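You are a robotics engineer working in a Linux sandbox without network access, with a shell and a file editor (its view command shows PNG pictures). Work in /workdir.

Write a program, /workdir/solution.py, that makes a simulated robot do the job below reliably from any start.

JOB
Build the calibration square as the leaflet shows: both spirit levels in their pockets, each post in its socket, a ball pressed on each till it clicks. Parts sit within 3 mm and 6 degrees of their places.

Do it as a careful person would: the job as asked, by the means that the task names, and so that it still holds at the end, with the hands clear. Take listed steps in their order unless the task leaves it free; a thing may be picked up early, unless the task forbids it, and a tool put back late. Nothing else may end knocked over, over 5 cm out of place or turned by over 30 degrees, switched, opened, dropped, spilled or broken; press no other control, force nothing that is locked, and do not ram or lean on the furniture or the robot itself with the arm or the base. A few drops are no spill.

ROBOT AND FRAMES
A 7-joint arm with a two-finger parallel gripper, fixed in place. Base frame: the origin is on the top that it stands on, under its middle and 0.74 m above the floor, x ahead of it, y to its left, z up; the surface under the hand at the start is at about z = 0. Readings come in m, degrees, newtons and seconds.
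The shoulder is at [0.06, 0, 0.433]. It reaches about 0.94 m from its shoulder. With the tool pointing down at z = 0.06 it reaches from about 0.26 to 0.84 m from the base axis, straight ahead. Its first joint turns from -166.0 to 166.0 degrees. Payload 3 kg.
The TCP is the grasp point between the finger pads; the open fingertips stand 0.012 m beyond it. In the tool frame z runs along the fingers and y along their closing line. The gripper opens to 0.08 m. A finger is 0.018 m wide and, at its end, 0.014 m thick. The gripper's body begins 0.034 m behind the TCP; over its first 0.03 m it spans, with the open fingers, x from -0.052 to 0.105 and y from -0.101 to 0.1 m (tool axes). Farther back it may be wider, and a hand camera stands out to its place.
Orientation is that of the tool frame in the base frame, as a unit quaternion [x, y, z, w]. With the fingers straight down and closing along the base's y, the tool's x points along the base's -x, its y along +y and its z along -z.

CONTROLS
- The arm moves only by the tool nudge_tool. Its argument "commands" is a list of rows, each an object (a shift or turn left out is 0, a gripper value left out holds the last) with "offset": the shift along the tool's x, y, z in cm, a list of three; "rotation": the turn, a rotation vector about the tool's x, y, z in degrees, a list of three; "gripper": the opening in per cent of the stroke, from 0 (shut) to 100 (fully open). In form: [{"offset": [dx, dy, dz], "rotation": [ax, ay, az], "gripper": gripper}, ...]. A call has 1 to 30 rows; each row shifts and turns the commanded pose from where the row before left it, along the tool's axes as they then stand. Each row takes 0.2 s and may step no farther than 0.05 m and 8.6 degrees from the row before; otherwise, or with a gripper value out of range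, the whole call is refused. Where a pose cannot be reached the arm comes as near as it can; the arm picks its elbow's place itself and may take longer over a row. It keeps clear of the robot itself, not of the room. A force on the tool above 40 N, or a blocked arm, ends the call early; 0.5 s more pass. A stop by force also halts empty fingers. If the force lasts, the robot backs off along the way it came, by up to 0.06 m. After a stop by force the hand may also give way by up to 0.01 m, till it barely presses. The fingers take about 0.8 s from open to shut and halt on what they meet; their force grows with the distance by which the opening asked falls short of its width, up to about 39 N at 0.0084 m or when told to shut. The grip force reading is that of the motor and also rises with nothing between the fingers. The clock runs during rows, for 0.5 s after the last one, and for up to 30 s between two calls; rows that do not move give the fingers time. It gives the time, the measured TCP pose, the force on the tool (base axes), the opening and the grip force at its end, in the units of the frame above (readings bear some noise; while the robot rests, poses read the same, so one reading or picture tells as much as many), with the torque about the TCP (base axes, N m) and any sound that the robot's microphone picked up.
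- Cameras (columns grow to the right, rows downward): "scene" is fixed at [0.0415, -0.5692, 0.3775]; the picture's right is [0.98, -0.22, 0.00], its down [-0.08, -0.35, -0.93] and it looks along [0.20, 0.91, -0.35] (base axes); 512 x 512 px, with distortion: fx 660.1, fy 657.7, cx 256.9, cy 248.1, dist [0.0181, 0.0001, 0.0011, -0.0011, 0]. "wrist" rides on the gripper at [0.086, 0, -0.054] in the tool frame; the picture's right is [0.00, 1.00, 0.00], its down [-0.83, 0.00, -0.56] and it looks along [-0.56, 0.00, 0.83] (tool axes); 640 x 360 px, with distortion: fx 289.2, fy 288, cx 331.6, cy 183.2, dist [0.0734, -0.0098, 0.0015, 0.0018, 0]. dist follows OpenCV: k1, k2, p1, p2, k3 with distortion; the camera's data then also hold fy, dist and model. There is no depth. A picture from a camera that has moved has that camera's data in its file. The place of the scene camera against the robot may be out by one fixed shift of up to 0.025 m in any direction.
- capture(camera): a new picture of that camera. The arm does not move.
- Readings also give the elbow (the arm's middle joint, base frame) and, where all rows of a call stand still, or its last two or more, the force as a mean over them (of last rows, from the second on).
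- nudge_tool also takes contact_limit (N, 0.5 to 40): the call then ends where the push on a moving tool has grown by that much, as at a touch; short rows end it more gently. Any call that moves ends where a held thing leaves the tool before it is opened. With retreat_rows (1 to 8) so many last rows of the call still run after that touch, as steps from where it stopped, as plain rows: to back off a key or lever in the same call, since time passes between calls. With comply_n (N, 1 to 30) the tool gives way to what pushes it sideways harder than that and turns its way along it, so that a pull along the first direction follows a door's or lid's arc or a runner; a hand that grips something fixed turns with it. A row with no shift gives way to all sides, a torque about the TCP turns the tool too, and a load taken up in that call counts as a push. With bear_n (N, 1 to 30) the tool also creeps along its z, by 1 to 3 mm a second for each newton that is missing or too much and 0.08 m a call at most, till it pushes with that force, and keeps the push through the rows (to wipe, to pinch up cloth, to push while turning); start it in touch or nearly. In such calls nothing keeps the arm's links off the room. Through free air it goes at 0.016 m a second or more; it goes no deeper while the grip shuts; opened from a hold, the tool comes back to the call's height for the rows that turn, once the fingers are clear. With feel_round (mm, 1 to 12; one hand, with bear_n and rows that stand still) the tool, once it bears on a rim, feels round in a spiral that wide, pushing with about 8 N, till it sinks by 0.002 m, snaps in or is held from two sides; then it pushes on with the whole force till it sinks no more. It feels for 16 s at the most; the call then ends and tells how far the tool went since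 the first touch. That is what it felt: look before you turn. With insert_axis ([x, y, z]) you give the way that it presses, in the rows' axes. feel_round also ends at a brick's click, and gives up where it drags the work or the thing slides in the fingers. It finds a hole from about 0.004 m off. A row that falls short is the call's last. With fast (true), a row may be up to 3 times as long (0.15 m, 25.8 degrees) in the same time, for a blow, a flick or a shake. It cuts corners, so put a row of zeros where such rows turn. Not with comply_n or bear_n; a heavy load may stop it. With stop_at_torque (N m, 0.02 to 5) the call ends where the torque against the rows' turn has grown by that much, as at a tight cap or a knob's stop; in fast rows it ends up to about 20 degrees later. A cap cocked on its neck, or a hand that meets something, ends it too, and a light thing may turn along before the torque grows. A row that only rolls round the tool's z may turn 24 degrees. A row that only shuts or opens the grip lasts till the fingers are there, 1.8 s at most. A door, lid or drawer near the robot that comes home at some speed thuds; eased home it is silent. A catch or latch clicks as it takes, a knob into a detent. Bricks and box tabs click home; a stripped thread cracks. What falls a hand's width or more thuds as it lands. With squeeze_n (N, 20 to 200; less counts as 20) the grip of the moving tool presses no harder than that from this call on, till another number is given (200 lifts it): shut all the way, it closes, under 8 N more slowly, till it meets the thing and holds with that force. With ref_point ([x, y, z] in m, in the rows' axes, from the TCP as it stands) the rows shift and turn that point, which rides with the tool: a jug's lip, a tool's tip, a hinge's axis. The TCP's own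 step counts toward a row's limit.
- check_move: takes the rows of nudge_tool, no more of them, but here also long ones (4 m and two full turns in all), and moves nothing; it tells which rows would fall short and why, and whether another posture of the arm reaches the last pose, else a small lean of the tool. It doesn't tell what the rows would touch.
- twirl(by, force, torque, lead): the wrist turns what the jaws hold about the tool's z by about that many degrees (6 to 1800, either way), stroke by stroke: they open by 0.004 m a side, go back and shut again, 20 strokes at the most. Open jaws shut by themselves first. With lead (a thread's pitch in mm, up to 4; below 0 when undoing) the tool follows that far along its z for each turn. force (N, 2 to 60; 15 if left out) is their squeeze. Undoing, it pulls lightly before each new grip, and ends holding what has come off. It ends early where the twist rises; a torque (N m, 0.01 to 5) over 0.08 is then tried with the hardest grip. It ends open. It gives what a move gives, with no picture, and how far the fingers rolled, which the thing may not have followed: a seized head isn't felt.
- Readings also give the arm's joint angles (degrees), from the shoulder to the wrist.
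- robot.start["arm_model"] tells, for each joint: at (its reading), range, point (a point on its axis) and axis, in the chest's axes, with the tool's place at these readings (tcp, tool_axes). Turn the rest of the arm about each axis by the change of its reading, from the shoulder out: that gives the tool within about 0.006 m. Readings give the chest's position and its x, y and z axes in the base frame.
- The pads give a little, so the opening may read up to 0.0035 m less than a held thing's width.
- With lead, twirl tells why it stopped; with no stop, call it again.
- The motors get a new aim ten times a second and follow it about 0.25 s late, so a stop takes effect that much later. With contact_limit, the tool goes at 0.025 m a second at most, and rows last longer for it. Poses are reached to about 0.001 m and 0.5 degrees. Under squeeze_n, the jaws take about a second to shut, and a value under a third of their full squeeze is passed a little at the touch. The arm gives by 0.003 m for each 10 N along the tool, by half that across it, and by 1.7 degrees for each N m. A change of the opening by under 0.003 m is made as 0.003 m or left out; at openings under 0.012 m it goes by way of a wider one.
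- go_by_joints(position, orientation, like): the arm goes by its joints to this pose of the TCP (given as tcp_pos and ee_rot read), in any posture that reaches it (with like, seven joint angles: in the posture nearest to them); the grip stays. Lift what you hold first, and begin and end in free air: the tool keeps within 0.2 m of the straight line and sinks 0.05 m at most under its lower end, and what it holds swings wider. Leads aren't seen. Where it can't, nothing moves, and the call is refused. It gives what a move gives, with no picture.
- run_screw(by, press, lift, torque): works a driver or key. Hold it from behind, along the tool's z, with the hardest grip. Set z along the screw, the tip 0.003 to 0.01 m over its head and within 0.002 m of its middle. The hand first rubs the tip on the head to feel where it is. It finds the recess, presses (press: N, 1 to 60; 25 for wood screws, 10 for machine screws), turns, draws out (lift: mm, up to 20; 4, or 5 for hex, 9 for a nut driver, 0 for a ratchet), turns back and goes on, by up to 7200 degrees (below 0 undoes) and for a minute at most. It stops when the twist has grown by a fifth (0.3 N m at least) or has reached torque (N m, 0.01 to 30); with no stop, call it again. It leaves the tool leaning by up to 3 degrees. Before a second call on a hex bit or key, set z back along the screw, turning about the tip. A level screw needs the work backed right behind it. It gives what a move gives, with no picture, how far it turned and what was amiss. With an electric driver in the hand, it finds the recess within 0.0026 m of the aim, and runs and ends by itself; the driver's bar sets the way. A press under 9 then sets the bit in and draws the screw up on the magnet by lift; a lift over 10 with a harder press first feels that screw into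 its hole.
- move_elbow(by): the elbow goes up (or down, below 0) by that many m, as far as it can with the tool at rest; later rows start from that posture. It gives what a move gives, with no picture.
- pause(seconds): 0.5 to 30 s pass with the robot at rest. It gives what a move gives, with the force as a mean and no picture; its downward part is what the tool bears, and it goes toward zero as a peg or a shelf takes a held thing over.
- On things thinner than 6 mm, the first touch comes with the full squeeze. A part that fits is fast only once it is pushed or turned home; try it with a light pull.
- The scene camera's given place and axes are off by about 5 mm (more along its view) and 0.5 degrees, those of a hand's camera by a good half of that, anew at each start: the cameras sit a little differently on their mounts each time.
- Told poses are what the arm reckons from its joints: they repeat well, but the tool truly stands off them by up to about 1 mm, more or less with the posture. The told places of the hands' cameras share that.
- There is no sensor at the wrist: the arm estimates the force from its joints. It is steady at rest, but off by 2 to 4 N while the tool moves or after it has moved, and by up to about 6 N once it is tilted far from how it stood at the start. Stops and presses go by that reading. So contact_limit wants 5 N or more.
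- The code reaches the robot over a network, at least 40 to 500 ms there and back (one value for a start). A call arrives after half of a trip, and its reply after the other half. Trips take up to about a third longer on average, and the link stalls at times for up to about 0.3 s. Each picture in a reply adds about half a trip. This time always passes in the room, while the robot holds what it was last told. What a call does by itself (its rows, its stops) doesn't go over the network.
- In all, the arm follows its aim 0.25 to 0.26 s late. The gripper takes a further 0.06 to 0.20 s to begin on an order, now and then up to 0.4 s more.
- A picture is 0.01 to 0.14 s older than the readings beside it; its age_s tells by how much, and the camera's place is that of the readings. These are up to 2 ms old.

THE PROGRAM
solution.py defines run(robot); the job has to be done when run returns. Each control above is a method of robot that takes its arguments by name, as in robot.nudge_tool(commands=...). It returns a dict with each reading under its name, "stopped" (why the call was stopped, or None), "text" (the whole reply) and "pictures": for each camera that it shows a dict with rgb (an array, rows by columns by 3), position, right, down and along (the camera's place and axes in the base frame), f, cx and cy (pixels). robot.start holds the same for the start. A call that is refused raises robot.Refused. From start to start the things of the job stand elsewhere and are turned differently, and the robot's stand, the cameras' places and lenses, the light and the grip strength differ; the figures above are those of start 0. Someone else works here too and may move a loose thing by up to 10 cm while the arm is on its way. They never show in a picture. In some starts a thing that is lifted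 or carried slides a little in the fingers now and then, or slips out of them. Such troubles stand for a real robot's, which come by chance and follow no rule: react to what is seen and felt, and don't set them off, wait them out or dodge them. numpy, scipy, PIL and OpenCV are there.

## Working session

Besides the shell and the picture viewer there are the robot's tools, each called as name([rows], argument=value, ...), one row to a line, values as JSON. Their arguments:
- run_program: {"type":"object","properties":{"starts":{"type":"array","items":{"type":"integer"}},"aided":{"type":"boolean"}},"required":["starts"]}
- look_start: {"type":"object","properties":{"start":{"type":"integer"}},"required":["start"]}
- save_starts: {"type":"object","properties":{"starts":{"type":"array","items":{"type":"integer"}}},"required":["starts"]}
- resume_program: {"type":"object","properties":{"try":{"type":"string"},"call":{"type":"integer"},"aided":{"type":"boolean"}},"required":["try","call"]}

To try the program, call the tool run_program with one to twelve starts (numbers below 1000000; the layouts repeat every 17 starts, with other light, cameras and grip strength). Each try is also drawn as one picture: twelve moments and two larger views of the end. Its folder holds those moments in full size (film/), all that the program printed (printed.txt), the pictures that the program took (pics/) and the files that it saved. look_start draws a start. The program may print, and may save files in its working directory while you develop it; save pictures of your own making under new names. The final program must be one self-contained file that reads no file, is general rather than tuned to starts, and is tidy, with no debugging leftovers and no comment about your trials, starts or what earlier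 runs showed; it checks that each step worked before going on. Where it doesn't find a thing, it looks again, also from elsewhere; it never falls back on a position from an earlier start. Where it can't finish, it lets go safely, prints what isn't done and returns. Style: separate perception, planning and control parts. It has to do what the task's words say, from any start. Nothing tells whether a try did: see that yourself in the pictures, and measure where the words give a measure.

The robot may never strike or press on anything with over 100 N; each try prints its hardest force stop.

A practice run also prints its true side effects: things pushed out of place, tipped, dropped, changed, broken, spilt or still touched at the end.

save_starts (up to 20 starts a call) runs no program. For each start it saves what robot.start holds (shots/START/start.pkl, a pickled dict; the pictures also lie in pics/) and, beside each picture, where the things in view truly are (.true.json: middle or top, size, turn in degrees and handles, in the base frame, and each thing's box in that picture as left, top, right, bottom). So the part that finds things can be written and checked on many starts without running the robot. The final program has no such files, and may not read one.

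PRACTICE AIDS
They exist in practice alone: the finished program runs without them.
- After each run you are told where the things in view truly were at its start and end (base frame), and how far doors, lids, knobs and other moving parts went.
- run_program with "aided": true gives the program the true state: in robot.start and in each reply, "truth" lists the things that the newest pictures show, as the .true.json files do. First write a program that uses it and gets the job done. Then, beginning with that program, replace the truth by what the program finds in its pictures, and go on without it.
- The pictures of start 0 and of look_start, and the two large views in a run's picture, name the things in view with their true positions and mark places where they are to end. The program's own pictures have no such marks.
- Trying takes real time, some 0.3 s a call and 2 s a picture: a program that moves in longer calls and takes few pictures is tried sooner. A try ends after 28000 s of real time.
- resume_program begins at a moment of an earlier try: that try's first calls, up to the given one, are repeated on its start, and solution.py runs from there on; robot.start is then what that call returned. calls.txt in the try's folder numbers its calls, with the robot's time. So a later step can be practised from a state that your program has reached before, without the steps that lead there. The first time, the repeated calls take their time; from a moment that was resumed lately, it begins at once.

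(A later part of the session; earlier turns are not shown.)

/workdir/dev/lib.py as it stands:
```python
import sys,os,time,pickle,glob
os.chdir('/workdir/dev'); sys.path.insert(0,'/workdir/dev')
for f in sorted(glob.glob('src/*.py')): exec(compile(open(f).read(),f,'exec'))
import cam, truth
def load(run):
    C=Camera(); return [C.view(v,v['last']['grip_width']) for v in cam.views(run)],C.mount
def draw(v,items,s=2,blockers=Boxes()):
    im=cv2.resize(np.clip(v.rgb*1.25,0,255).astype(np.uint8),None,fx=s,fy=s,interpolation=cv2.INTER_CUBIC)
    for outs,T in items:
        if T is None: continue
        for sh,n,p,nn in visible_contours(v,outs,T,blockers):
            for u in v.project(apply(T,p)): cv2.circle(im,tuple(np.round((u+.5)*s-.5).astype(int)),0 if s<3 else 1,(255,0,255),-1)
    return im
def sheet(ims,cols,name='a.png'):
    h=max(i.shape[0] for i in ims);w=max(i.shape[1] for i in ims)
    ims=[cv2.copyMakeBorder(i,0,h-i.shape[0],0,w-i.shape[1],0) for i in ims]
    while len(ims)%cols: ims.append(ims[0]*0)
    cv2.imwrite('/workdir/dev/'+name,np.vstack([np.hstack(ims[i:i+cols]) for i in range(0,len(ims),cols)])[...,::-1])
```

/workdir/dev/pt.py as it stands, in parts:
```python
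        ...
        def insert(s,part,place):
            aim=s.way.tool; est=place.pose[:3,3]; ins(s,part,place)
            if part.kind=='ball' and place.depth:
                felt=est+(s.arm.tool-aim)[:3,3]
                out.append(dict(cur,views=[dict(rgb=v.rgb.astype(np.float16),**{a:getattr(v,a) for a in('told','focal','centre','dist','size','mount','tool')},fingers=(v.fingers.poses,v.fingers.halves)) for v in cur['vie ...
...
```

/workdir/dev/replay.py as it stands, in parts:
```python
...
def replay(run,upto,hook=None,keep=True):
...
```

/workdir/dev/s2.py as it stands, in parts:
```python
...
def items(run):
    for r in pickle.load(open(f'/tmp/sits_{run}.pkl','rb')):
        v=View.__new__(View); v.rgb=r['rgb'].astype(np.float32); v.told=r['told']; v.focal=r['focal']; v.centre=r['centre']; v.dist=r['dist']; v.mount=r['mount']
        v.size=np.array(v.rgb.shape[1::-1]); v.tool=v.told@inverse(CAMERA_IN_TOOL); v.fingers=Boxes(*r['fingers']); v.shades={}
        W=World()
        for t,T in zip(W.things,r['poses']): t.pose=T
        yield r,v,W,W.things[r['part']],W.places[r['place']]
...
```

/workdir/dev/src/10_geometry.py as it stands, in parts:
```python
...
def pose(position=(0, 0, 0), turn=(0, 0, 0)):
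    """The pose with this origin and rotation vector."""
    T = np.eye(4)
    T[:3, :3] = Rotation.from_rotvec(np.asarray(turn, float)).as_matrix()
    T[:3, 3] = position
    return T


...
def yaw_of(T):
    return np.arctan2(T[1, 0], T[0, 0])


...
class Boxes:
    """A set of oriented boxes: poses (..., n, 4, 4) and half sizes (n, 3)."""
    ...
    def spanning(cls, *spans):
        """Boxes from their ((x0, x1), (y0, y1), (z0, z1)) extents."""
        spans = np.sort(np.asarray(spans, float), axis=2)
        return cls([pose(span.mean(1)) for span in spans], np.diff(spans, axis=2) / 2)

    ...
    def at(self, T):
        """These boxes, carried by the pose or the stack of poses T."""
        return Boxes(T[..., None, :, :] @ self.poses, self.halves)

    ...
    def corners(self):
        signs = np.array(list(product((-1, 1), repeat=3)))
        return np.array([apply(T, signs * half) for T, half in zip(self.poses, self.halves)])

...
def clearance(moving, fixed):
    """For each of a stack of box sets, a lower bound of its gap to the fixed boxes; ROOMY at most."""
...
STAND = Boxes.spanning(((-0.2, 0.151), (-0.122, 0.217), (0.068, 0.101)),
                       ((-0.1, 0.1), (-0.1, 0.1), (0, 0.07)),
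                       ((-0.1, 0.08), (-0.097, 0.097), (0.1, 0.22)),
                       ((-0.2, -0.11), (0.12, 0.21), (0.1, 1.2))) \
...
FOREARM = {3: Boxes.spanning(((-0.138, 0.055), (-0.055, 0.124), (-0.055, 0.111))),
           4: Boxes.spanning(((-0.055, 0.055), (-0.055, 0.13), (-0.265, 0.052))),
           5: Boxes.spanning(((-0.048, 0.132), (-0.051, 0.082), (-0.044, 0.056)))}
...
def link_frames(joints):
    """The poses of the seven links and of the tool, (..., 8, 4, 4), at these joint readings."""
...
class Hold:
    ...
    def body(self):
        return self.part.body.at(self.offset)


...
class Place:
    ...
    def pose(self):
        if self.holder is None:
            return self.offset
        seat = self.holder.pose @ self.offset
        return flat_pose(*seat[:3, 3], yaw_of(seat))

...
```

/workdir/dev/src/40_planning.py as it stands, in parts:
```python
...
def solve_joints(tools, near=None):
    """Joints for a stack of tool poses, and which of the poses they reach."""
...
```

run_program(starts=[35,42,5,54,55,56,57,58], aided=true)

```text
start 35: the program ran to its end; ended at 1011 s after 621 calls; force stops 1, the hardest at 40 N; side effects: none; picture: runs/024_start35/film.png
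truly, at the start (base frame, m): calibration frame middle [0.414, 0.106, 0.016], turned -104.0 degrees; spirit level middle [0.377, 0.28, 0.008], turned -3.0 degrees; spirit level middle [0.617, 0.376, 0.008], turned -102.0 degrees; red post middle [0.314, 0.332, 0.032], turned 2.0 degrees; yellow post middle [0.214, 0.329, 0.052], turned 2.0 degrees; green post middle [0.364, 0.334, 0.042], turned 2.0 degrees; blue post middle [0.264, 0.331, 0.062], turned 2.0 degrees; marker ball middle [0.766, 0.309, 0.022], turned -54.0 degrees; marker ball middle [0.799, 0.18, 0.01], turned 27.0 degrees; marker ball middle [0.542, 0.325, 0.01], turned 81.0 degrees; marker ball middle [0.618, 0.134, 0.01], turned -172.0 degrees; post board middle [0.289, 0.332, 0.01], turned 2.0 degrees; leaflet middle [0.413, 0.532, 0.133], turned 3.0 degrees; ball board middle [0.679, 0.313, 0.009], turned 2.0 degrees
truly, at the end (base frame, m): calibration frame middle [0.414, 0.106, 0.016], turned -104.0 degrees; spirit level middle [0.44, 0.213, 0.026], turned -13.0 degrees; spirit level middle [0.337, 0.075, 0.026], turned -104.0 degrees; red post middle [0.374, 0.229, 0.044], turned 80.0 degrees; yellow post middle [0.352, 0.137, 0.064], turned 170.0 degrees; green post middle [0.322, 0.015, 0.054], turned -11.0 degrees; blue post middle [0.505, 0.197, 0.074], turned -147.0 degrees; marker ball middle [0.505, 0.197, 0.132], turned -25.0 degrees; marker ball middle [0.374, 0.229, 0.072], turned -92.0 degrees; marker ball middle [0.352, 0.137, 0.112], turned 39.0 degrees; marker ball middle [0.322, 0.015, 0.092], turned 159.0 degrees; ball board middle [0.679, 0.313, 0.009], turned 2.0 degrees; post board middle [0.288, 0.332, 0.01], turned 2.0 degrees; leaflet middle [0.413, 0.532, 0.133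], turned 3.0 degrees
At the yellow post: the robot refused: it found no way there; nothing moved.
At the blue post: the blue post does not seem to sit right.
At the blue post: the hand met something on its way down.
At the blue post: the blue post does not seem to sit right.
At the blue post: things lie otherwise than planned.
At the blue post: things lie otherwise than planned.
At the blue post: things lie otherwise than planned.
At the blue post: things lie otherwise than planned.
Traceback (most recent call last):
  File "solution.py", line 2243, in run
    try: _run(L)
         ~~~~^^^
  File "solution.py", line 2196, in run
    Job(robot).run()
    ~~~~~~~~~~~~~~^^
  File "solution.py", line 2188, in run
    self.search([place.occupant.middle for place in self.world.places if place.occupant and place.ready], [])
                 ^^^^^^^^^^^^^^^^^^^^^
  File "solution.py", line 262, in middle
    return apply(self.pose, self.body.poses[0, :3, 3])
  File "solution.py", line 57, in apply
    return np.asarray(points) @ T[:3, :3].T + T[:3, 3]
                                ~^^^^^^^^
TypeError: 'NoneType' object is not subscriptable

real 1053 s cpu 94 s calls 622

start 42: the program ran to its end; ended at 1550 s after 1070 calls; force stops 0; side effects: none; picture: runs/024_start42/film.png
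truly, at the start (base frame, m): calibration frame middle [0.473, -0.202, 0.016], turned 101.0 degrees; spirit level middle [0.774, -0.258, 0.008], turned -10.0 degrees; spirit level middle [0.824, -0.342, 0.008], turned 156.0 degrees; red post middle [0.246, -0.21, 0.032], turned -22.0 degrees; yellow post middle [0.153, -0.173, 0.052], turned -22.0 degrees; green post middle [0.292, -0.228, 0.042], turned -22.0 degrees; blue post middle [0.199, -0.191, 0.062], turned -22.0 degrees; marker ball middle [0.827, -0.275, 0.01], turned -106.0 degrees; marker ball middle [0.822, -0.162, 0.01], turned -101.0 degrees; marker ball middle [0.702, -0.051, 0.01], turned 124.0 degrees; marker ball middle [0.707, -0.094, 0.022], turned -121.0 degrees; post board middle [0.223, -0.2, 0.01], turned -22.0 degrees
truly, at the end (base frame, m): calibration frame middle [0.473, -0.202, 0.016], turned 101.0 degrees; spirit level middle [0.53, -0.142, 0.026], turned 101.0 degrees; spirit level middle [0.493, -0.31, 0.026], turned 11.0 degrees; red post middle [0.561, -0.297, 0.044], turned -71.0 degrees; yellow post middle [0.542, -0.204, 0.064], turned 79.0 degrees; green post middle [0.518, -0.081, 0.054], turned -176.0 degrees; blue post middle [0.257, -0.081, 0.006], turned -145.0 degrees; marker ball middle [0.542, -0.204, 0.112], turned 100.0 degrees; marker ball middle [0.561, -0.297, 0.072], turned -164.0 degrees; marker ball middle [0.612, -0.251, 0.009], turned 16.0 degrees; marker ball middle [0.518, -0.081, 0.092], turned 175.0 degrees; leaflet middle [0.453, 0.159, 0.133], turned -4.0 degrees; post board middle [0.223, -0.2, 0.01], turned -21.0 degrees; ball board middle [0.76, -0.1, 0.009], turned 0.0 degrees
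 met something on its way down.
Backing off: the arm stopped on its way: the arm was blocked (upper arm on something outside); the commanded pose is now the measured one.
At the blue post: the hand met something on its way down.
At the blue post: the hand met something on its way down.
At the blue post: the hand met something on its way down.
At the blue post: the hand met something on its way down.
At the blue post: the hand met something on its way down.
At the blue post: the hand met something on its way down.
At the blue post: the hand met something on its way down.
At the blue post: the hand met something on its way down.
At the blue post: the hand met something on its way down.
At the blue post: the hand met something on its way down.
At the blue post: the hand met something on its way down.
At the blue post: the hand met something on its way down.
At the blue post: the hand met something on its way down.
At the blue post: the hand met something on its way down.
At the blue post: the hand met something on its way down.
At the blue post: the hand met something on its way down.
At the blue post: the hand met something on its way down.
At the blue post: the hand met something on its way down.
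At the ball on the red post: the arm stopped on its way: the held thing left the tool; the commanded pose is now the measured one.
Backing off: the ball slipped out of the fingers.
At the blue post: the hand met something on its way down.
At the blue post: the hand met something on its way down.
At the blue post: the hand met something on its way down.
At the blue post: the hand met something on its way down.
At the blue post: the hand met something on its way down.
At the blue post: the hand met something on its way down.
At the blue post: the hand met something on its way down.
At the blue post: the hand met something on its way down.
At the blue post: the hand met something on its way down.
At the blue post: the hand met something on its way down.
At the blue post: the hand met something on its way down.
At the blue post: the hand met something on its way down.
At the blue post: the hand met something on its way down.
Backing off: the arm stopped on its way: the arm was blocked (upper arm on something outside); the commanded pose is now the measured one.
At the blue post: the hand met something on its way down.
At the blue post: the hand met something on its way down.
Not done: the blue post.
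Not done: the ball on the blue post.
real 1375 s cpu 212 s calls 1071

start 5: the program ran to its end; ended at 678 s after 419 calls; force stops 0; side effects: none; picture: runs/024_start5/film.png
truly, at the start (base frame, m): calibration frame middle [0.532, -0.18, 0.016], turned 98.0 degrees; spirit level middle [0.233, -0.23, 0.008], turned 38.0 degrees; spirit level middle [0.242, -0.117, 0.008], turned -135.0 degrees; red post middle [0.774, -0.187, 0.032], turned -155.0 degrees; yellow post middle [0.865, -0.145, 0.052], turned -155.0 degrees; green post middle [0.729, -0.208, 0.042], turned -155.0 degrees; blue post middle [0.82, -0.166, 0.062], turned -155.0 degrees; marker ball middle [0.103, -0.27, 0.01], turned 119.0 degrees; marker ball middle [0.183, -0.237, 0.01], turned -121.0 degrees; marker ball middle [0.363, -0.375, 0.009], turned -140.0 degrees; marker ball middle [0.133, -0.371, 0.01], turned -12.0 degrees; leaflet middle [0.52, -0.486, 0.133], turned 179.0 degrees; ball board middle [0.283, -0.324, 0.009], turned -175.0 degrees
truly, at the end (base frame, m): calibration frame middle [0.532, -0.18, 0.016], turned 98.0 degrees; spirit level middle [0.593, -0.124, 0.026], turned -82.0 degrees; spirit level middle [0.546, -0.289, 0.026], turned -172.0 degrees; red post middle [0.614, -0.28, 0.044], turned 172.0 degrees; yellow post middle [0.601, -0.186, 0.064], turned -11.0 degrees; green post middle [0.584, -0.062, 0.054], turned -37.0 degrees; blue post middle [0.86, -0.266, 0.006], turned -4.0 degrees; marker ball middle [0.584, -0.062, 0.092], turned 111.0 degrees; marker ball middle [0.601, -0.186, 0.112], turned -53.0 degrees; marker ball middle [0.363, -0.375, 0.009], turned -140.0 degrees; marker ball middle [0.614, -0.28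, 0.072], turned 25.0 degrees; leaflet middle [0.52, -0.486, 0.133], turned 179.0 degrees; post board middle [0.797, -0.177, 0.01], turned -155.0 degrees
At the red post: the arm stopped on its way: the held thing left the tool; the commanded pose is now the measured one.
Backing off: the red post slipped out of the fingers.
At the blue post: the arm stopped on its way: the held thing left the tool; the commanded pose is now the measured one.
Backing off: the blue post slipped out of the fingers.
At the blue post: no part for it is in reach.
At the blue post: no part for it is in reach.
At the blue post: no part for it is in reach.
At the green post: the green post slipped out of the fingers.
At the blue post: no part for it is in reach.
At the blue post: no part for it is in reach.
At the blue post: no part for it is in reach.
At the blue post: no part for it is in reach.
Not done: the blue post.
Not done: the ball on the blue post.
real 707 s cpu 80 s calls 420

start 54: the program ran to its end; ended at 525 s after 385 calls; force stops 0; side effects: none; picture: runs/024_start54/film.png
truly, at the start (base frame, m): calibration frame middle [0.102, -0.267, 0.016], turned -163.0 degrees; spirit level middle [0.062, -0.704, 0.008], turned -143.0 degrees; spirit level middle [0.159, -0.63, 0.008], turned -110.0 degrees; red post middle [0.287, -0.028, 0.032], turned -122.0 degrees; yellow post middle [0.34, 0.057, 0.052], turned -122.0 degrees; green post middle [0.261, -0.07, 0.042], turned -122.0 degrees; blue post middle [0.314, 0.015, 0.062], turned -122.0 degrees; marker ball middle [0.322, -0.268, 0.01], turned 86.0 degrees; marker ball middle [0.245, -0.645, 0.01], turned -118.0 degrees; marker ball middle [0.251, -0.719, 0.01], turned -177.0 degrees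; marker ball middle [0.375, -0.359, 0.01], turned -33.0 degrees; leaflet middle [0.53, -0.29, 0.133], turned -88.0 degrees; post board middle [0.301, -0.007, 0.01], turned -122.0 degrees; ball board middle [0.3, -0.61, 0.009], turned -90.0 degrees
truly, at the end (base frame, m): calibration frame middle [0.102, -0.267, 0.016], turned -163.0 degrees; spirit level middle [0.207, -0.235, 0.026], turned -73.0 degrees; spirit level middle [0.036, -0.216, 0.026], turned -163.0 degrees; red post middle [0.187, -0.17, 0.044], turned -135.0 degrees; yellow post middle [0.096, -0.198, 0.064], turned 119.0 degrees; green post middle [-0.023, -0.235, 0.054], turned 153.0 degrees; blue post middle [0.227, -0.299, 0.074], turned 179.0 degrees; marker ball middle [0.187, -0.17, 0.072], turned 73.0 degrees; marker ball middle [-0.023, -0.235, 0.092], turned 34.0 degrees; marker ball middle [0.096, -0.198, 0.112], turned -69.0 degrees; marker ball middle [0.227, -0.299, 0.132], turned -91.0 degrees; leaflet middle [0.53, -0.29, 0.133], turned -88.0 degrees; post board middle [0.301, -0.006, 0.01], turned -122.0 degrees; ball board middle [0.3, -0.61, 0.009], turned -90.0 degrees
At the level in the long arm: the spirit level is no longer where it was.
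real 620 s cpu 89 s calls 386

start 55: the simulator could not run this start; take another

start 56: the program ran to its end; ended at 712 s after 482 calls; force stops 0; side effects: none; picture: runs/024_start56/film.png
truly, at the start (base frame, m): calibration frame middle [0.532, -0.18, 0.016], turned 98.0 degrees; spirit level middle [0.233, -0.23, 0.008], turned 38.0 degrees; spirit level middle [0.242, -0.117, 0.008], turned -135.0 degrees; red post middle [0.774, -0.187, 0.032], turned -155.0 degrees; yellow post middle [0.865, -0.145, 0.052], turned -155.0 degrees; green post middle [0.729, -0.208, 0.042], turned -155.0 degrees; blue post middle [0.82, -0.166, 0.062], turned -155.0 degrees; marker ball middle [0.103, -0.27, 0.01], turned 119.0 degrees; marker ball middle [0.183, -0.237, 0.01], turned -121.0 degrees; marker ball middle [0.363, -0.375, 0.009], turned -140.0 degrees; marker ball middle [0.133, -0.371, 0.01], turned -12.0 degrees; leaflet middle [0.52, -0.486, 0.133], turned 179.0 degrees; ball board middle [0.283, -0.324, 0.009], turned -175.0 degrees
truly, at the end (base frame, m): calibration frame middle [0.532, -0.18, 0.016], turned 98.0 degrees; spirit level middle [0.592, -0.123, 0.026], turned 97.0 degrees; spirit level middle [0.546, -0.289, 0.026], turned -173.0 degrees; red post middle [0.614, -0.28, 0.044], turned -57.0 degrees; yellow post middle [0.601, -0.186, 0.064], turned -11.0 degrees; green post middle [0.584, -0.062, 0.054], turned 94.0 degrees; blue post middle [0.48, -0.299, 0.074], turned 0.0 degrees; marker ball middle [0.584, -0.062, 0.092], turned 112.0 degrees; marker ball middle [0.601, -0.186, 0.112], turned -53.0 degrees; marker ball middle [0.48, -0.299, 0.132], turned -50.0 degrees; marker ball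 middle [0.614, -0.28, 0.072], turned 25.0 degrees; post board middle [0.797, -0.177, 0.01], turned -155.0 degrees
At the ball on the blue post: the ball is turned otherwise than it seemed.
At the ball on the blue post: the ball is turned otherwise than it seemed.
real 805 s cpu 99 s calls 483

start 57: the program ran to its end; ended at 542 s after 395 calls; force stops 0; side effects: none; picture: runs/024_start57/film.png
truly, at the start (base frame, m): calibration frame middle [0.501, 0.084, 0.016], turned -133.0 degrees; spirit level middle [0.163, -0.189, 0.008], turned 147.0 degrees; spirit level middle [0.291, 0.004, 0.008], turned -91.0 degrees; red post middle [0.675, 0.308, 0.032], turned -159.0 degrees; yellow post middle [0.768, 0.344, 0.052], turned -159.0 degrees; green post middle [0.628, 0.29, 0.042], turned -159.0 degrees; blue post middle [0.722, 0.326, 0.062], turned -159.0 degrees; marker ball middle [0.242, -0.231, 0.01], turned 24.0 degrees; marker ball middle [0.201, -0.149, 0.01], turned 49.0 degrees; marker ball middle [0.29, 0.05, 0.01], turned -61.0 degrees; marker ball middle [0.388, -0.098, 0.022], turned -158.0 degrees; post board middle [0.698, 0.317, 0.01], turned -159.0 degrees
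truly, at the end (base frame, m): calibration frame middle [0.501, 0.084, 0.016], turned -133.0 degrees; spirit level middle [0.419, 0.095, 0.026], turned -133.0 degrees; spirit level middle [0.577, 0.164, 0.026], turned 137.0 degrees; red post middle [0.527, 0.21, 0.044], turned 67.0 degrees; yellow post middle [0.462, 0.141, 0.064], turned 13.0 degrees; green post middle [0.377, 0.049, 0.054], turned 5.0 degrees; blue post middle [0.626, 0.118, 0.074], turned 85.0 degrees; marker ball middle [0.527, 0.21, 0.072], turned 162.0 degrees; marker ball middle [0.626, 0.118, 0.132], turned 95.0 degrees; marker ball middle [0.377, 0.049, 0.092], turned -44.0 degrees; marker ball middle [0.462, 0.141, 0.112], turned 128.0 degrees; leaflet middle [0.668, -0.059, 0.133], turned -138.0 degrees; ball board middle [0.341, -0.134, 0.009], turned -128.0 degrees; post board middle [0.698, 0.317, 0.01], turned -159.0 degrees
real 622 s cpu 65 s calls 396

start 58: the program ran to its end; ended at 761 s after 411 calls; force stops 0; side effects: none; picture: runs/024_start58/film.png
truly, at the start (base frame, m): calibration frame middle [0.533, 0.269, 0.016], turned -38.0 degrees; spirit level middle [0.441, 0.141, 0.008], turned 65.0 degrees; spirit level middle [0.257, -0.151, 0.008], turned 114.0 degrees; red post middle [0.713, 0.384, 0.032], turned -119.0 degrees; yellow post middle [0.762, 0.472, 0.052], turned -119.0 degrees; green post middle [0.689, 0.341, 0.042], turned -119.0 degrees; blue post middle [0.738, 0.428, 0.062], turned -119.0 degrees; marker ball middle [0.429, -0.056, 0.01], turned 114.0 degrees; marker ball middle [0.534, -0.015, 0.01], turned -132.0 degrees; marker ball middle [0.429, 0.082, 0.01], turned -102.0 degrees; marker ball middle [0.342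, 0.16, 0.01], turned 38.0 degrees
truly, at the end (base frame, m): calibration frame middle [0.533, 0.269, 0.016], turned -38.0 degrees; spirit level middle [0.53, 0.186, 0.026], turned 143.0 degrees; spirit level middle [0.446, 0.337, 0.026], turned -128.0 degrees; red post middle [0.404, 0.284, 0.044], turned 71.0 degrees; yellow post middle [0.48, 0.225, 0.064], turned 56.0 degrees; green post middle [0.579, 0.149, 0.054], turned -7.0 degrees; blue post middle [0.487, 0.39, 0.074], turned 148.0 degrees; marker ball middle [0.48, 0.225, 0.112], turned 30.0 degrees; marker ball middle [0.579, 0.149, 0.092], turned -110.0 degrees; marker ball middle [0.404, 0.284, 0.072], turned 99.0 degrees; marker ball middle [0.487, 0.39, 0.132], turned 0.0 degrees; ball board middle [0.382, -0.043, 0.009], turned -135.0 degrees
At the blue post: the arm stopped on its way: the held thing left the tool; the commanded pose is now the measured one.
Backing off: the blue post slipped out of the fingers.
real 788 s cpu 71 s calls 412
```

```bash
cd /workdir/dev; cat tr.sh; grep -n "blue\|SETBACK\|forget" ../runs/024_start42/trace.txt | cut -c1-190 | head -60
```

```text
#!/bin/bash
# tr.sh run from to
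awk -v a=$2 -v b=$3 '$1>=a && $1<=b' ../runs/$1/trace.txt | grep -v "sits_at.*None" | cut -c1-${4:-140}
73: 196 plan_pick blue post c0.4 at [ 0.199 -0.192  0.097] yaw 120 tilt 20 open 20 rise 20 -> None 
74: 201 track blue post n1 sup 0.97 seen 1.00 d [0.2 0.3 0. ] turn [-0.   0.1 -0. ] 
75: 203 track blue post n2 sup 0.98 seen 1.00 d [ 0.1 -0.1  0.2] turn [-0. -0. -0.] 
76: 205 track blue post n3 sup 0.93 seen 0.92 d [-0.1  0.1  0.1] turn [0.1 0.1 0. ] 
77: 207 take SETBACK the blue post slipped out of the fingers
79: 216 plan_pick blue post c8.8 at [ 0.268 -0.093  0.018] yaw 80 tilt -30 open 47 rise 31 -> None 
80: 221 track blue post n1 sup 1.00 seen 0.46 d [-0.4  1.  -0.4] turn [ 0.  -0.1 -0. ] 
81: 223 track blue post n2 sup 0.99 seen 0.73 d [0.3 0.8 0.9] turn [-0.2  0.4 -0.1] 
82: 224 take SETBACK the hand met something on its way down
84: 235 plan_pick blue post c11.6 at [ 0.267 -0.094  0.017] yaw 80 tilt -25 open 47 rise 31 -> None 
85: 240 track blue post n1 sup 1.00 seen 0.56 d [ 0.6  0.  -0.3] turn [ 0.1 -0.2  0. ] 
86: 242 track blue post n2 sup 0.98 seen 0.78 d [0.3 1.3 1.4] turn [-0.   0.3  0.3] 
87: 243 take SETBACK the hand met something on its way down
89: 255 plan_pick blue post c14.5 at [ 0.267 -0.094  0.018] yaw 80 tilt -25 open 47 rise 31 -> None 
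90: 260 track blue post n1 sup 1.00 seen 0.56 d [ 0.2  0.6 -0.3] turn [ 0.  -0.2  0. ] 
91: 262 track blue post n2 sup 0.99 seen 0.78 d [0.5 0.8 1.4] turn [0.2 0.1 0.5] 
92: 263 take SETBACK the hand met something on its way down
94: 275 plan_pick blue post c17.5 at [ 0.267 -0.094  0.018] yaw 80 tilt -25 open 47 rise 31 -> None 
95: 280 track blue post n1 sup 1.00 seen 0.57 d [ 0.1  0.7 -0.3] turn [ 0.1 -0.2  0. ] 
96: 282 track blue post n2 sup 0.99 seen 0.78 d [0.6 0.7 1.4] turn [0.  0.3 0.4] 
97: 283 take SETBACK the hand met something on its way down
99: 295 plan_pick blue post c20.6 at [ 0.267 -0.094  0.018] yaw 80 tilt -25 open 47 rise 31 -> None 
100: 300 track blue post n1 sup 1.00 seen 0.56 d [ 0.5  0.3 -0.3] turn [-0.1 -0.2  0. ] 
101: 302 track blue post n2 sup 0.99 seen 0.78 d [0.5 0.8 1.2] turn [-0.1  0.3  0.3] 
102: 303 take SETBACK the hand met something on its way down
104: 315 plan_pick blue post c23.6 at [ 0.267 -0.094  0.017] yaw 80 tilt -25 open 47 rise 31 -> None 
105: 320 track blue post n1 sup 1.00 seen 0.56 d [ 0.6  0.5 -0.3] turn [ 0.1 -0.2  0. ] 
106: 322 track blue post n2 sup 0.98 seen 0.78 d [0.8 0.7 1.6] turn [0.1 0.1 0.6] 
107: 323 take SETBACK the hand met something on its way down
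109: 335 plan_pick blue post c26.6 at [ 0.267 -0.094  0.017] yaw 80 tilt -25 open 47 rise 31 -> None 
110: 340 track blue post n1 sup 1.00 seen 0.56 d [ 0.3  0.4 -0.2] turn [ 0.2 -0.3  0. ] 
111: 342 track blue post n2 sup 1.00 seen 0.78 d [0.5 1.  1.2] turn [-0.5  0.7 -0.1] 
112: 343 take SETBACK the hand met something on its way down
114: 355 plan_pick blue post c29.6 at [ 0.267 -0.094  0.017] yaw 80 tilt -25 open 47 rise 31 -> None 
115: 360 track blue post n1 sup 1.00 seen 0.57 d [ 0.   0.2 -0.2] turn [ 0.1 -0.3  0. ] 
116: 362 track blue post n2 sup 0.99 seen 0.78 d [0.7 0.8 1.4] turn [-0.3  0.5  0.1] 
117: 363 take SETBACK the hand met something on its way down
119: 375 plan_pick blue post c32.5 at [ 0.267 -0.094  0.018] yaw 80 tilt -25 open 47 rise 31 -> None 
120: 380 track blue post n1 sup 1.00 seen 0.56 d [ 0.4  0.9 -0.3] turn [-0.  -0.1  0. ] 
121: 382 track blue post n2 sup 0.99 seen 0.78 d [0.5 0.7 1.3] turn [0.1 0.2 0.5] 
122: 383 take SETBACK the hand met something on its way down
124: 395 plan_pick blue post c35.6 at [ 0.267 -0.094  0.018] yaw 80 tilt -25 open 47 rise 31 -> None 
125: 400 track blue post n1 sup 1.00 seen 0.58 d [ 0.3  0.4 -0.3] turn [ 0.2 -0.3  0. ] 
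126: 402 track blue post n2 sup 0.99 seen 0.79 d [0.4 0.8 0.9] turn [-0.5  0.7 -0.2] 
127: 403 take SETBACK the hand met something on its way down
129: 415 plan_pick blue post c38.6 at [ 0.267 -0.094  0.018] yaw 80 tilt -25 open 47 rise 31 -> None 
130: 420 track blue post n1 sup 1.00 seen 0.56 d [ 0.6  0.8 -0.3] turn [ 0.2 -0.3  0. ] 
131: 422 track blue post n2 sup 0.99 seen 0.78 d [0.5 0.5 1.1] turn [-0.1  0.3  0.5] 
132: 423 take SETBACK the hand met something on its way down
134: 435 plan_pick blue post c41.6 at [ 0.267 -0.094  0.017] yaw 80 tilt -25 open 47 rise 31 -> None (2s)
135: 440 track blue post n1 sup 1.00 seen 0.56 d [ 0.5  0.5 -0.3] turn [-0.  -0.1  0. ] 
136: 442 track blue post n2 sup 0.98 seen 0.78 d [0.7 0.9 1.7] turn [0.2 0.1 0.6] 
137: 443 take SETBACK the hand met something on its way down
139: 455 plan_pick blue post c44.6 at [ 0.267 -0.094  0.018] yaw 80 tilt -25 open 47 rise 31 -> None 
140: 460 track blue post n1 sup 1.00 seen 0.57 d [ 0.4  0.6 -0.3] turn [ 0.  -0.2  0. ] 
141: 462 track blue post n2 sup 0.98 seen 0.78 d [0.7 1.  1.7] turn [0.1 0.1 0.6] 
142: 463 take SETBACK the hand met something on its way down
144: 475 plan_pick blue post c47.6 at [ 0.267 -0.094  0.018] yaw 80 tilt -25 open 47 rise 31 -> None 
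145: 480 track blue post n1 sup 1.00 seen 0.57 d [ 0.4  0.6 -0.3] turn [ 0.1 -0.2  0. ] 
146: 482 track blue post n2 sup 0.99 seen 0.78 d [0.4 0.7 1. ] turn [-0.1  0.3  0.4] 
```

View /workdir/runs/024_start42/film.png

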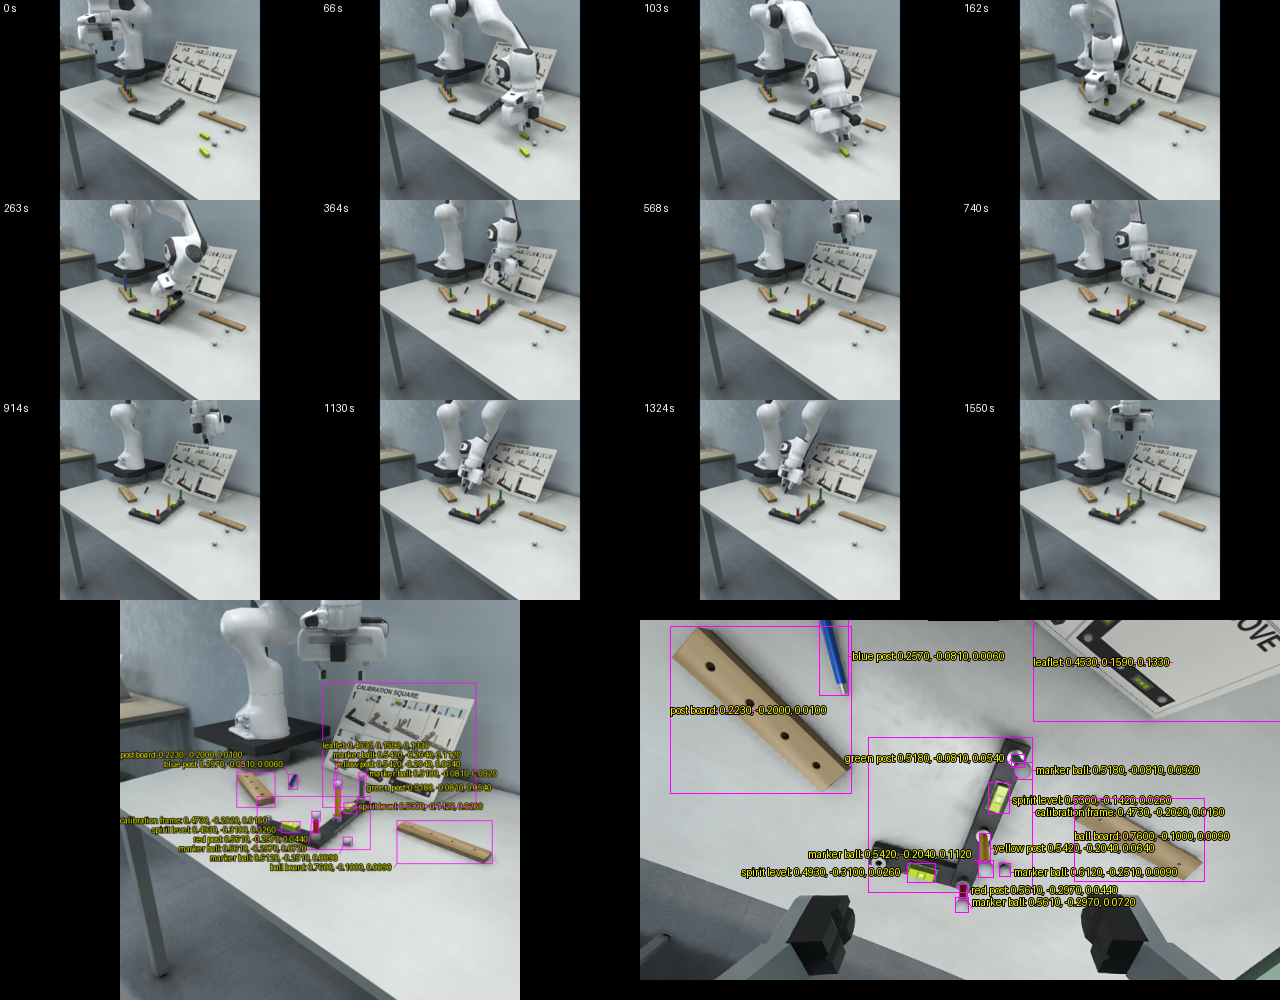

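```bash
cd /workdir/dev; export OMP_NUM_THREADS=1; python calls.py 024_start42 217 228 | cut -c1-330; python - <<'EOF'
import pickle
L=pickle.load(open('/workdir/runs/024_start42/log.pkl','rb'))
print(L[224][2]['text'][:900])
for i,(n,k,r) in enumerate(L):
    if 'blocked' in str(r.get('stopped')): print(i,n,r['stopped'][:60],r['joint angles'],r['elbow'],r['tcp_pos']) if i<300 or n!='nudge_tool' else 0
EOF
```

```text
217 nudge_tool 1 rows sum [0. 0. 0.] lim None grip 58.75 tcp [ 560.3 -297.8  340.2] F [2.2, -0.5, 1.4] w 0.0475 t 299.3  
218 go_by_joints  tcp [ 464.7 -100.7  131. ] F [2.8, 1.5, 2.2] w 0.0475 t 302.8  
219 go_by_joints  tcp [ 319.2 -116.4  120.6] F [1.8, 0.9, -1.4] w 0.0475 t 306.3  
220 capture tool [ 318.74 -115.77  120.6 ]
221 check_move every row is in reach
222 nudge_tool 6 rows sum [-37.89  17.33 -71.31] lim 10.0 grip None tcp [281.4 -99.2  49.1] F [2.3, -0.7, -0.8] w 0.0475 t 310.5  
223 capture tool [280.96 -98.62  48.83]
224 nudge_tool 3 rows sum [-13.06   7.17 -30.16] lim 10.0 grip None tcp [280.1 -98.2  46.5] F [2.8, 0.0, 1.0] w 0.0475 t 312.5 stopped in row 1: the arm was blocked; the commanded pose is now the measured one 
225 nudge_tool 11 rows sum [ 39.29 -17.21  74.4 ] lim None grip None tcp [ 311.2 -114.1  105.8] F [2.9, 0.5, -2.1] w 0.0475 t 316.2 stopped in row 11: the arm was blocked (upper arm on something outside); the commanded pose is now the measured one 
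226 go_by_joints  tcp [ 317.9 -122.6  115.5] F [0.6, 1.5, -1.2] w 0.0475 t 318.6 the arm was blocked (upper arm on something outside); the commanded pose is now the measured one 
227 nudge_tool 1 rows sum [0. 0. 0.] lim None grip 100.0 tcp [ 317.9 -122.6  115.5] F [0.6, 1.5, -1.2] w 0.0794 t 319.8  
228 capture tool [ 317.25 -122.18  115.31]

clock: 312.5
tcp_pos: [0.2801, -0.0982, 0.0465]
ee_rot: [0.739, 0.622, -0.198, 0.168]
ft_force: [2.8, 0.0, 1.0]
wrist_torque: [0.04, 0.23, -0.07]
grip_width: 0.0475
finger_force: 0.1
joint angles: [20.6, 48.6, -2.2, 161.2, 61.1, -28.3, 64.1]
elbow: [0.3338, 0.1, 0.5799]
joints allow a turn about the tool's z of: [60.0, -120.0]
the forearm leant on something, up to 33 N
chest position: [-0.0001, -0.0001, 0.4331]
chest axes: [[1.0, 0.0, 0.0], [0.0, 1.0, 0.0], [0.0, 0.0, 1.0]]
stops so far: 1
stopped in row 1: the arm was blocked; the commanded pose is now the measured one
224 nudge_tool stopped in row 1: the arm was blocked; the commanded pose is [20.6, 48.6, -2.2, 161.2, 61.1, -28.3, 64.1] [0.3338, 0.1, 0.5799] [0.2801, -0.0982, 0.0465]
225 nudge_tool stopped in row 11: the arm was blocked (upper arm on somethi [54.8, 41.7, -31.5, 162.2, 78.1, -3.1, 49.6] [0.2469, 0.1901, 0.622] [0.3112, -0.1141, 0.1058]
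226 go_by_joints the arm was blocked (upper arm on something outside); the co [56.7, 40.1, -36.6, 164.2, 67.7, -1.7, 56.9] [0.2411, 0.1851, 0.6322] [0.3179, -0.1226, 0.1155]
1013 go_by_joints the arm was blocked (upper arm on something outside); the co [56.6, 42.8, -33.4, 161.9, 78.7, -1.2, 49.7] [0.244, 0.197, 0.6179] [0.3115, -0.1171, 0.1056]
```

```bash
cd /workdir/dev; export OMP_NUM_THREADS=1; cat replay.py; python - <<'EOF'
import pickle
L=pickle.load(open('/workdir/runs/024_start42/log.pkl','rb'))
for i in (219,222,224,225,226): print(i,L[i][1].get('like') and [round(x) for x in L[i][1]['like']],L[i][2]['joint angles'],L[i][2]['elbow'],[l for l in L[i][2]['text'].splitlines() if 'leant' in l])
EOF
grep -h "leant" ../runs/02[2-4]*/calls.txt | head; python - <<'EOF'
import pickle,glob
for f in sorted(glob.glob('/workdir/runs/02[2-4]*/log.pkl')):
    L=pickle.load(open(f,'rb'))
    x=[(i,l) for i,(n,k,r) in enumerate(L) for l in r.get('text','').splitlines() if 'leant' in l or 'blocked' in l]
    if x: print(f[14:26],len(x),x[:3])
EOF
```

```text
# replay(run, upto): runs the try's own solution.py on its logged replies; returns the namespace, the Job, and all views by call
import pickle,cv2,numpy as np,re,sys,io,contextlib
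class Stop(BaseException): pass
class Rob:
    class Refused(Exception): pass
    def __init__(s,L,upto): s.L=L; s.i=0; s.upto=upto; s.start=s.dec(L[0][2])
    def dec(s,r):
        for p in r.get('pictures',{}).values():
            if p['rgb'].ndim<3: p['rgb']=cv2.imdecode(p['rgb'],1)
        return r
    def __getattr__(s,n):
        def call(**k):
            s.i+=1
            if s.i>s.upto or s.i>=len(s.L): raise Stop
            m,kk,r=s.L[s.i]
            assert m==n,(s.i,m,n)
            if 'refused' in r: raise s.Refused(r['refused'])
            return s.dec(r)
        return call
def replay(run,upto,hook=None,keep=True):
    src=open(f'/workdir/runs/{run}/solution.py').read().split('import pickle, time, traceback')[0]
    G={'__name__':'__main__'}; exec(compile(src,'sol','exec'),G)
    L=pickle.load(open(f'/workdir/runs/{run}/log.pkl','rb')); R=Rob(L,upto); V={}
    look=G['Arm'].look
    def lk(s):
        v=look(s)
        if keep: V[R.i]=v
        v.truth=L[R.i][2].get('truth'); return v
    G['Arm'].look=lk
    if hook: hook(G,R)
    J=G['Job'](R)
    try: J.run()
    except Stop: pass
    return G,J,V,L
219 [59, 36, -46, 171, 24, -4, 92] [58.5, 35.9, -45.2, 170.4, 28.3, -3.8, 88.1] [0.231, 0.168, 0.655] []
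222 None [38.5, 48.6, -19.5, 166.9, 32.6, -19.8, 93.5] [0.3031, 0.1579, 0.5839] []
224 None [20.6, 48.6, -2.2, 161.2, 61.1, -28.3, 64.1] [0.3338, 0.1, 0.5799] ['the forearm leant on something, up to 33 N']
225 None [54.8, 41.7, -31.5, 162.2, 78.1, -3.1, 49.6] [0.2469, 0.1901, 0.622] ['the upper arm leant on something, up to 90 N']
226 [92, 44, -76, 169, 51, 21, 64] [56.7, 40.1, -36.6, 164.2, 67.7, -1.7, 56.9] [0.2411, 0.1851, 0.6322] ['the upper arm leant on something, up to 45 N']
024_start42/ 13 [(224, 'the forearm leant on something, up to 33 N'), (224, 'stopped in row 1: the arm was blocked; the commanded pose is now the measured one'), (225, 'the upper arm leant on something, up to 90 N')]
```

```bash
cd /workdir/dev; export OMP_NUM_THREADS=1; cat > ns.py <<'EOF'
from lib import *
rows=[]
for f in sorted(glob.glob('/workdir/runs/02[0-4]*/log.pkl')):
    L=pickle.load(open(f,'rb')); prev=L[0][2]
    for i,(n,k,r) in enumerate(L[1:],1):
        if 'joint angles' not in r: continue
        if n=='nudge_tool':
            rows.append((f[14:25],i,len(k['commands']),np.radians(prev['joint angles']),np.radians(r['joint angles']),r['clock']-prev['clock'],bool(r['stopped'])))
        prev=r
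pickle.dump(rows,open('/tmp/ns.pkl','wb')); print(len(rows))
EOF
python ns.py; cat > ns2.py <<'EOF'
from lib import *
np.set_printoptions(linewidth=200,suppress=True)
R=pickle.load(open('/tmp/ns.pkl','rb')); A=np.array([r[3] for r in R]); B=np.array([r[4] for r in R])
TA,TB=link_frames(A)[:,-1],link_frames(B)[:,-1]; d=np.linalg.norm((TB-TA)[:,:3,3],axis=1)
P,ok=solve_joints(TB,A); E=np.linalg.norm(link_frames(P)[:,3,:3,3]-link_frames(B)[:,3,:3,3],axis=1)
m=d>.02; print(m.sum(),'elbow err mm pct',np.percentile(E[m],[50,80,90,95,99,100]).round(4)*1e3)
o=np.argsort(-E)[:400:12]
for k in o: print(R[k][0],R[k][1],'rows',R[k][2],'d %.0f E %.0f'%(d[k]*1e3,E[k]*1e3),np.degrees(A[k]).round(),np.degrees(B[k]-P[k]).round())
EOF
python ns2.py
```

```text
6354
2889 elbow err mm pct [ 0.5  1.7  2.6  3.5  6.2 14.2]
024_start42 224 rows 3 d 3 E 66 [ 38.  49. -20. 167.  33. -20.  94.] [-18.  -0.  17.  -5.  29.  -8. -30.]
020_start2/ 363 rows 6 d 83 E 8 [  76.    5.   10.  148.   -2.   27. -179.] [ 4. -0. -3.  0.  4. -0. -3.]
023_start2/ 363 rows 16 d 123 E 7 [ 40.  16.   6. 162.  24.  10.  15.] [-6.  0.  6. -0.  2.  0. -1.]
024_start35 314 rows 17 d 123 E 6 [ 23.  16.   4. 160.  26.  12.  15.] [-6.  0.  6. -0.  2.  0. -1.]
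023_start35 118 rows 8 d 60 E 6 [  61.   31.   -6.  144. -100.    2.  -39.] [-3. -0.  3. -0. -2.  1.  1.]
022_start52 268 rows 16 d 125 E 5 [  1.  18.   4. 165.  20.  13.  -2.] [-5.  0.  5. -0.  1.  0. -1.]
022_start50 477 rows 7 d 47 E 5 [  24.   90.   -3.   43.   -5.   17. -166.] [ 1.  0. -1.  0.  4. -0. -3.]
024_start42 1051 rows 3 d 18 E 5 [ 28.  45. -17. 168.  25. -24.  91.] [ 1.  0. -1.  0. -2.  0.  2.]
020_start2/ 415 rows 16 d 119 E 4 [  14.   66.    1.   81.   -1.   25. -181.] [-1.  0.  1. -0. -2.  0.  1.]
020_start2/ 134 rows 6 d 82 E 4 [ 18.  26.   3. 132.   1.  42.   5.] [ 1. -0. -1. -0.  1.  0. -1.]
022_start53 240 rows 6 d 83 E 4 [  80.    5.    6.  148.   -1.   27. -169.] [ 2. -0. -1.  0.  2. -0. -1.]
020_start5/ 101 rows 17 d 131 E 4 [ -16.   65.    1.   77.   -0.   30. -183.] [-1.  0.  1. -0. -2.  0.  1.]
022_start53 215 rows 4 d 50 E 4 [ 89.  26.   2. 135.  -7.  27.  -8.] [ 1. -0. -1.  0.  1. -0. -1.]
024_start42 663 rows 7 d 50 E 3 [ -14.   79.    3.   55.   -5.   38. -174.] [ 1.  0. -1. -0.  2. -0. -1.]
020_start5/ 171 rows 17 d 131 E 3 [ -17.   60.   -1.   83.    1.   37. -175.] [-1. -0.  1.  0. -1. -0.  1.]
023_start2/ 183 rows 8 d 59 E 3 [ 89.  34.   1. 133.  -7.  21.  -7.] [ 1. -0. -1.  0.  1. -0. -1.]
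021_start41 193 rows 17 d 130 E 3 [  16.   40.    0.  124.   -2.   17. -170.] [-2.  0.  2. -0. -1.  0.  1.]
024_start35 216 rows 7 d 47 E 3 [  12.   74.    2.   65.   -3.   33. -180.] [ 1. -0. -1. -0.  2. -0. -1.]
020_start0/ 187 rows 6 d 82 E 3 [ 67.   6.   4. 147.  -1.  35.  -1.] [ 2. -0. -1.  0.  1. -0. -1.]
023_start44 234 rows 8 d 61 E 3 [   9.   72.    1.   54.   -2.   46. -169.] [ 1.  0. -1. -0.  2.  0. -1.]
020_start38 601 rows 17 d 124 E 3 [  36.   42.   -0.  105.   -2.   32. -127.] [-1.  0.  1. -0. -1.  0.  1.]
021_start43 119 rows 2 d 26 E 3 [  27.   34.    3.  116.   -2.   39. -173.] [ 1. -0. -1.  0.  1. -0. -1.]
024_start57 362 rows 6 d 82 E 3 [-59.   9.   7. 169.  18.  22.   5.] [-1.  0. -0.  0. -3. -0.  2.]
023_start43 188 rows 4 d 50 E 3 [  34.   49.    3.   96.   -4.   35. -170.] [ 1. -0. -1.  0.  1. -0. -1.]
020_start2/ 365 rows 4 d 49 E 3 [  82.   19.    3.  146.   -4.   15. -177.] [ 1. -0. -1.  0.  2. -0. -1.]
020_start0/ 78 rows 6 d 83 E 3 [108.  46. -16. 108. -30.  61. -33.] [-1. -0.  1. -0. -1.  0.  0.]
024_start5/ 120 rows 8 d 60 E 3 [ -16.   67.    2.   68.   -2.   44. -194.] [ 1. -0. -1. -0.  1.  0. -1.]
020_start35 149 rows 2 d 28 E 3 [  20.   49.    0.  107.   -1.   24. -159.] [ 1.  0. -1.  0.  1. -0. -1.]
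022_start47 153 rows 17 d 130 E 3 [  89.   33.    3.  144.   -5.   10. -168.] [-2.  0.  2. -0. -1.  0.  1.]
023_start2/ 206 rows 6 d 83 E 2 [  81.    5.    4.  148.   -1.   27. -168.] [ 1. -0. -1.  0.  1. -0. -1.]
021_start44 148 rows 4 d 49 E 2 [  10.   54.    1.   86.   -1.   40. -169.] [ 1.  0. -1. -0.  1.  0. -1.]
020_start35 654 rows 6 d 82 E 2 [  17.   36.    2.  116.   -2.   29. -129.] [-1.  0.  1. -0. -1.  0.  1.]
022_start49 312 rows 6 d 83 E 2 [-67.  36.   6. 116.   6.  33.  53.] [ 1. -0. -1. -0.  1.  0. -1.]
023_start35 201 rows 6 d 82 E 2 [  13.   55.    1.   81.   -1.   36. -181.] [-1.  0.  1. -0. -1.  0.  1.]
```

```bash
cd /workdir/dev; export OMP_NUM_THREADS=1; cat > /tmp/w1.py <<'EOF'
import sys; sys.path.insert(0,'/workdir/dev')
from lib import *
import replay as R_
G,J,V,L=R_.replay('024_start42',216,keep=False)
w=J.world; print(w.leaflet.pose[:3,3],np.degrees(yaw_of(w.leaflet.pose)))
pickle.dump(([t.pose for t in w.things],[None if t.place is None else w.places.index(t.place) for t in w.things],w.wall.poses,w.wall.halves),open('/tmp/w42.pkl','wb'))
up=Boxes.spanning(((-0.055, 0.138), (-0.055, 0.111), (-0.121, 0.055)))
for i in (219,222,224,225,226,1013):
    q=np.radians(L[i][2]['joint angles']); F=link_frames(q[None])
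    B={2:up,**FOREARM}
    print(i,{k:(round(clearance(b.at(F[:,k]),w.wall)[0]*1e3),round(clearance(b.at(F[:,k]),w.leaflet.body.at(w.leaflet.pose))[0]*1e3),round(clearance(b.at(F[:,k]),STAND)[0]*1e3)) for k,b in B.items()}, up.at(F[0,2]).corners()[0][:,1].max().round(3))
print([ (T[:3,3]-T[:3,1]*.3).round(3) for T in w.wall.poses],[np.degrees(yaw_of(T)).round() for T in w.wall.poses])
EOF
python /tmp/w1.py
```

```text
At the blue post: the blue post slipped out of the fingers.
[0.4474 0.0538 0.    ] -3.0405278898609267
219 {2: (-17, 30, 30), 3: (18, 30, 30), 4: (29, 30, 30), 5: (30, 30, 30)} 0.297
222 {2: (-4, 30, 30), 3: (29, 30, 30), 4: (28, 30, 2), 5: (30, 30, 23)} 0.288
224 {2: (30, 30, 30), 3: (30, 30, 30), 4: (30, -25, 6), 5: (30, 30, 17)} 0.23
225 {2: (-42, 30, 30), 3: (-25, 30, 30), 4: (11, 10, 30), 5: (30, 30, 30)} 0.322
226 {2: (-37, 30, 30), 3: (-16, 30, 30), 4: (14, 25, 30), 5: (30, 30, 30)} 0.317
1013 {2: (-48, 30, 30), 3: (-32, 30, 30), 4: (9, 14, 30), 5: (30, 30, 30)} 0.328
[array([0.46 , 0.293, 0.55 ]), array([0.46 , 0.293, 0.55 ])] [np.float64(-17.0), np.float64(4.0)]
```

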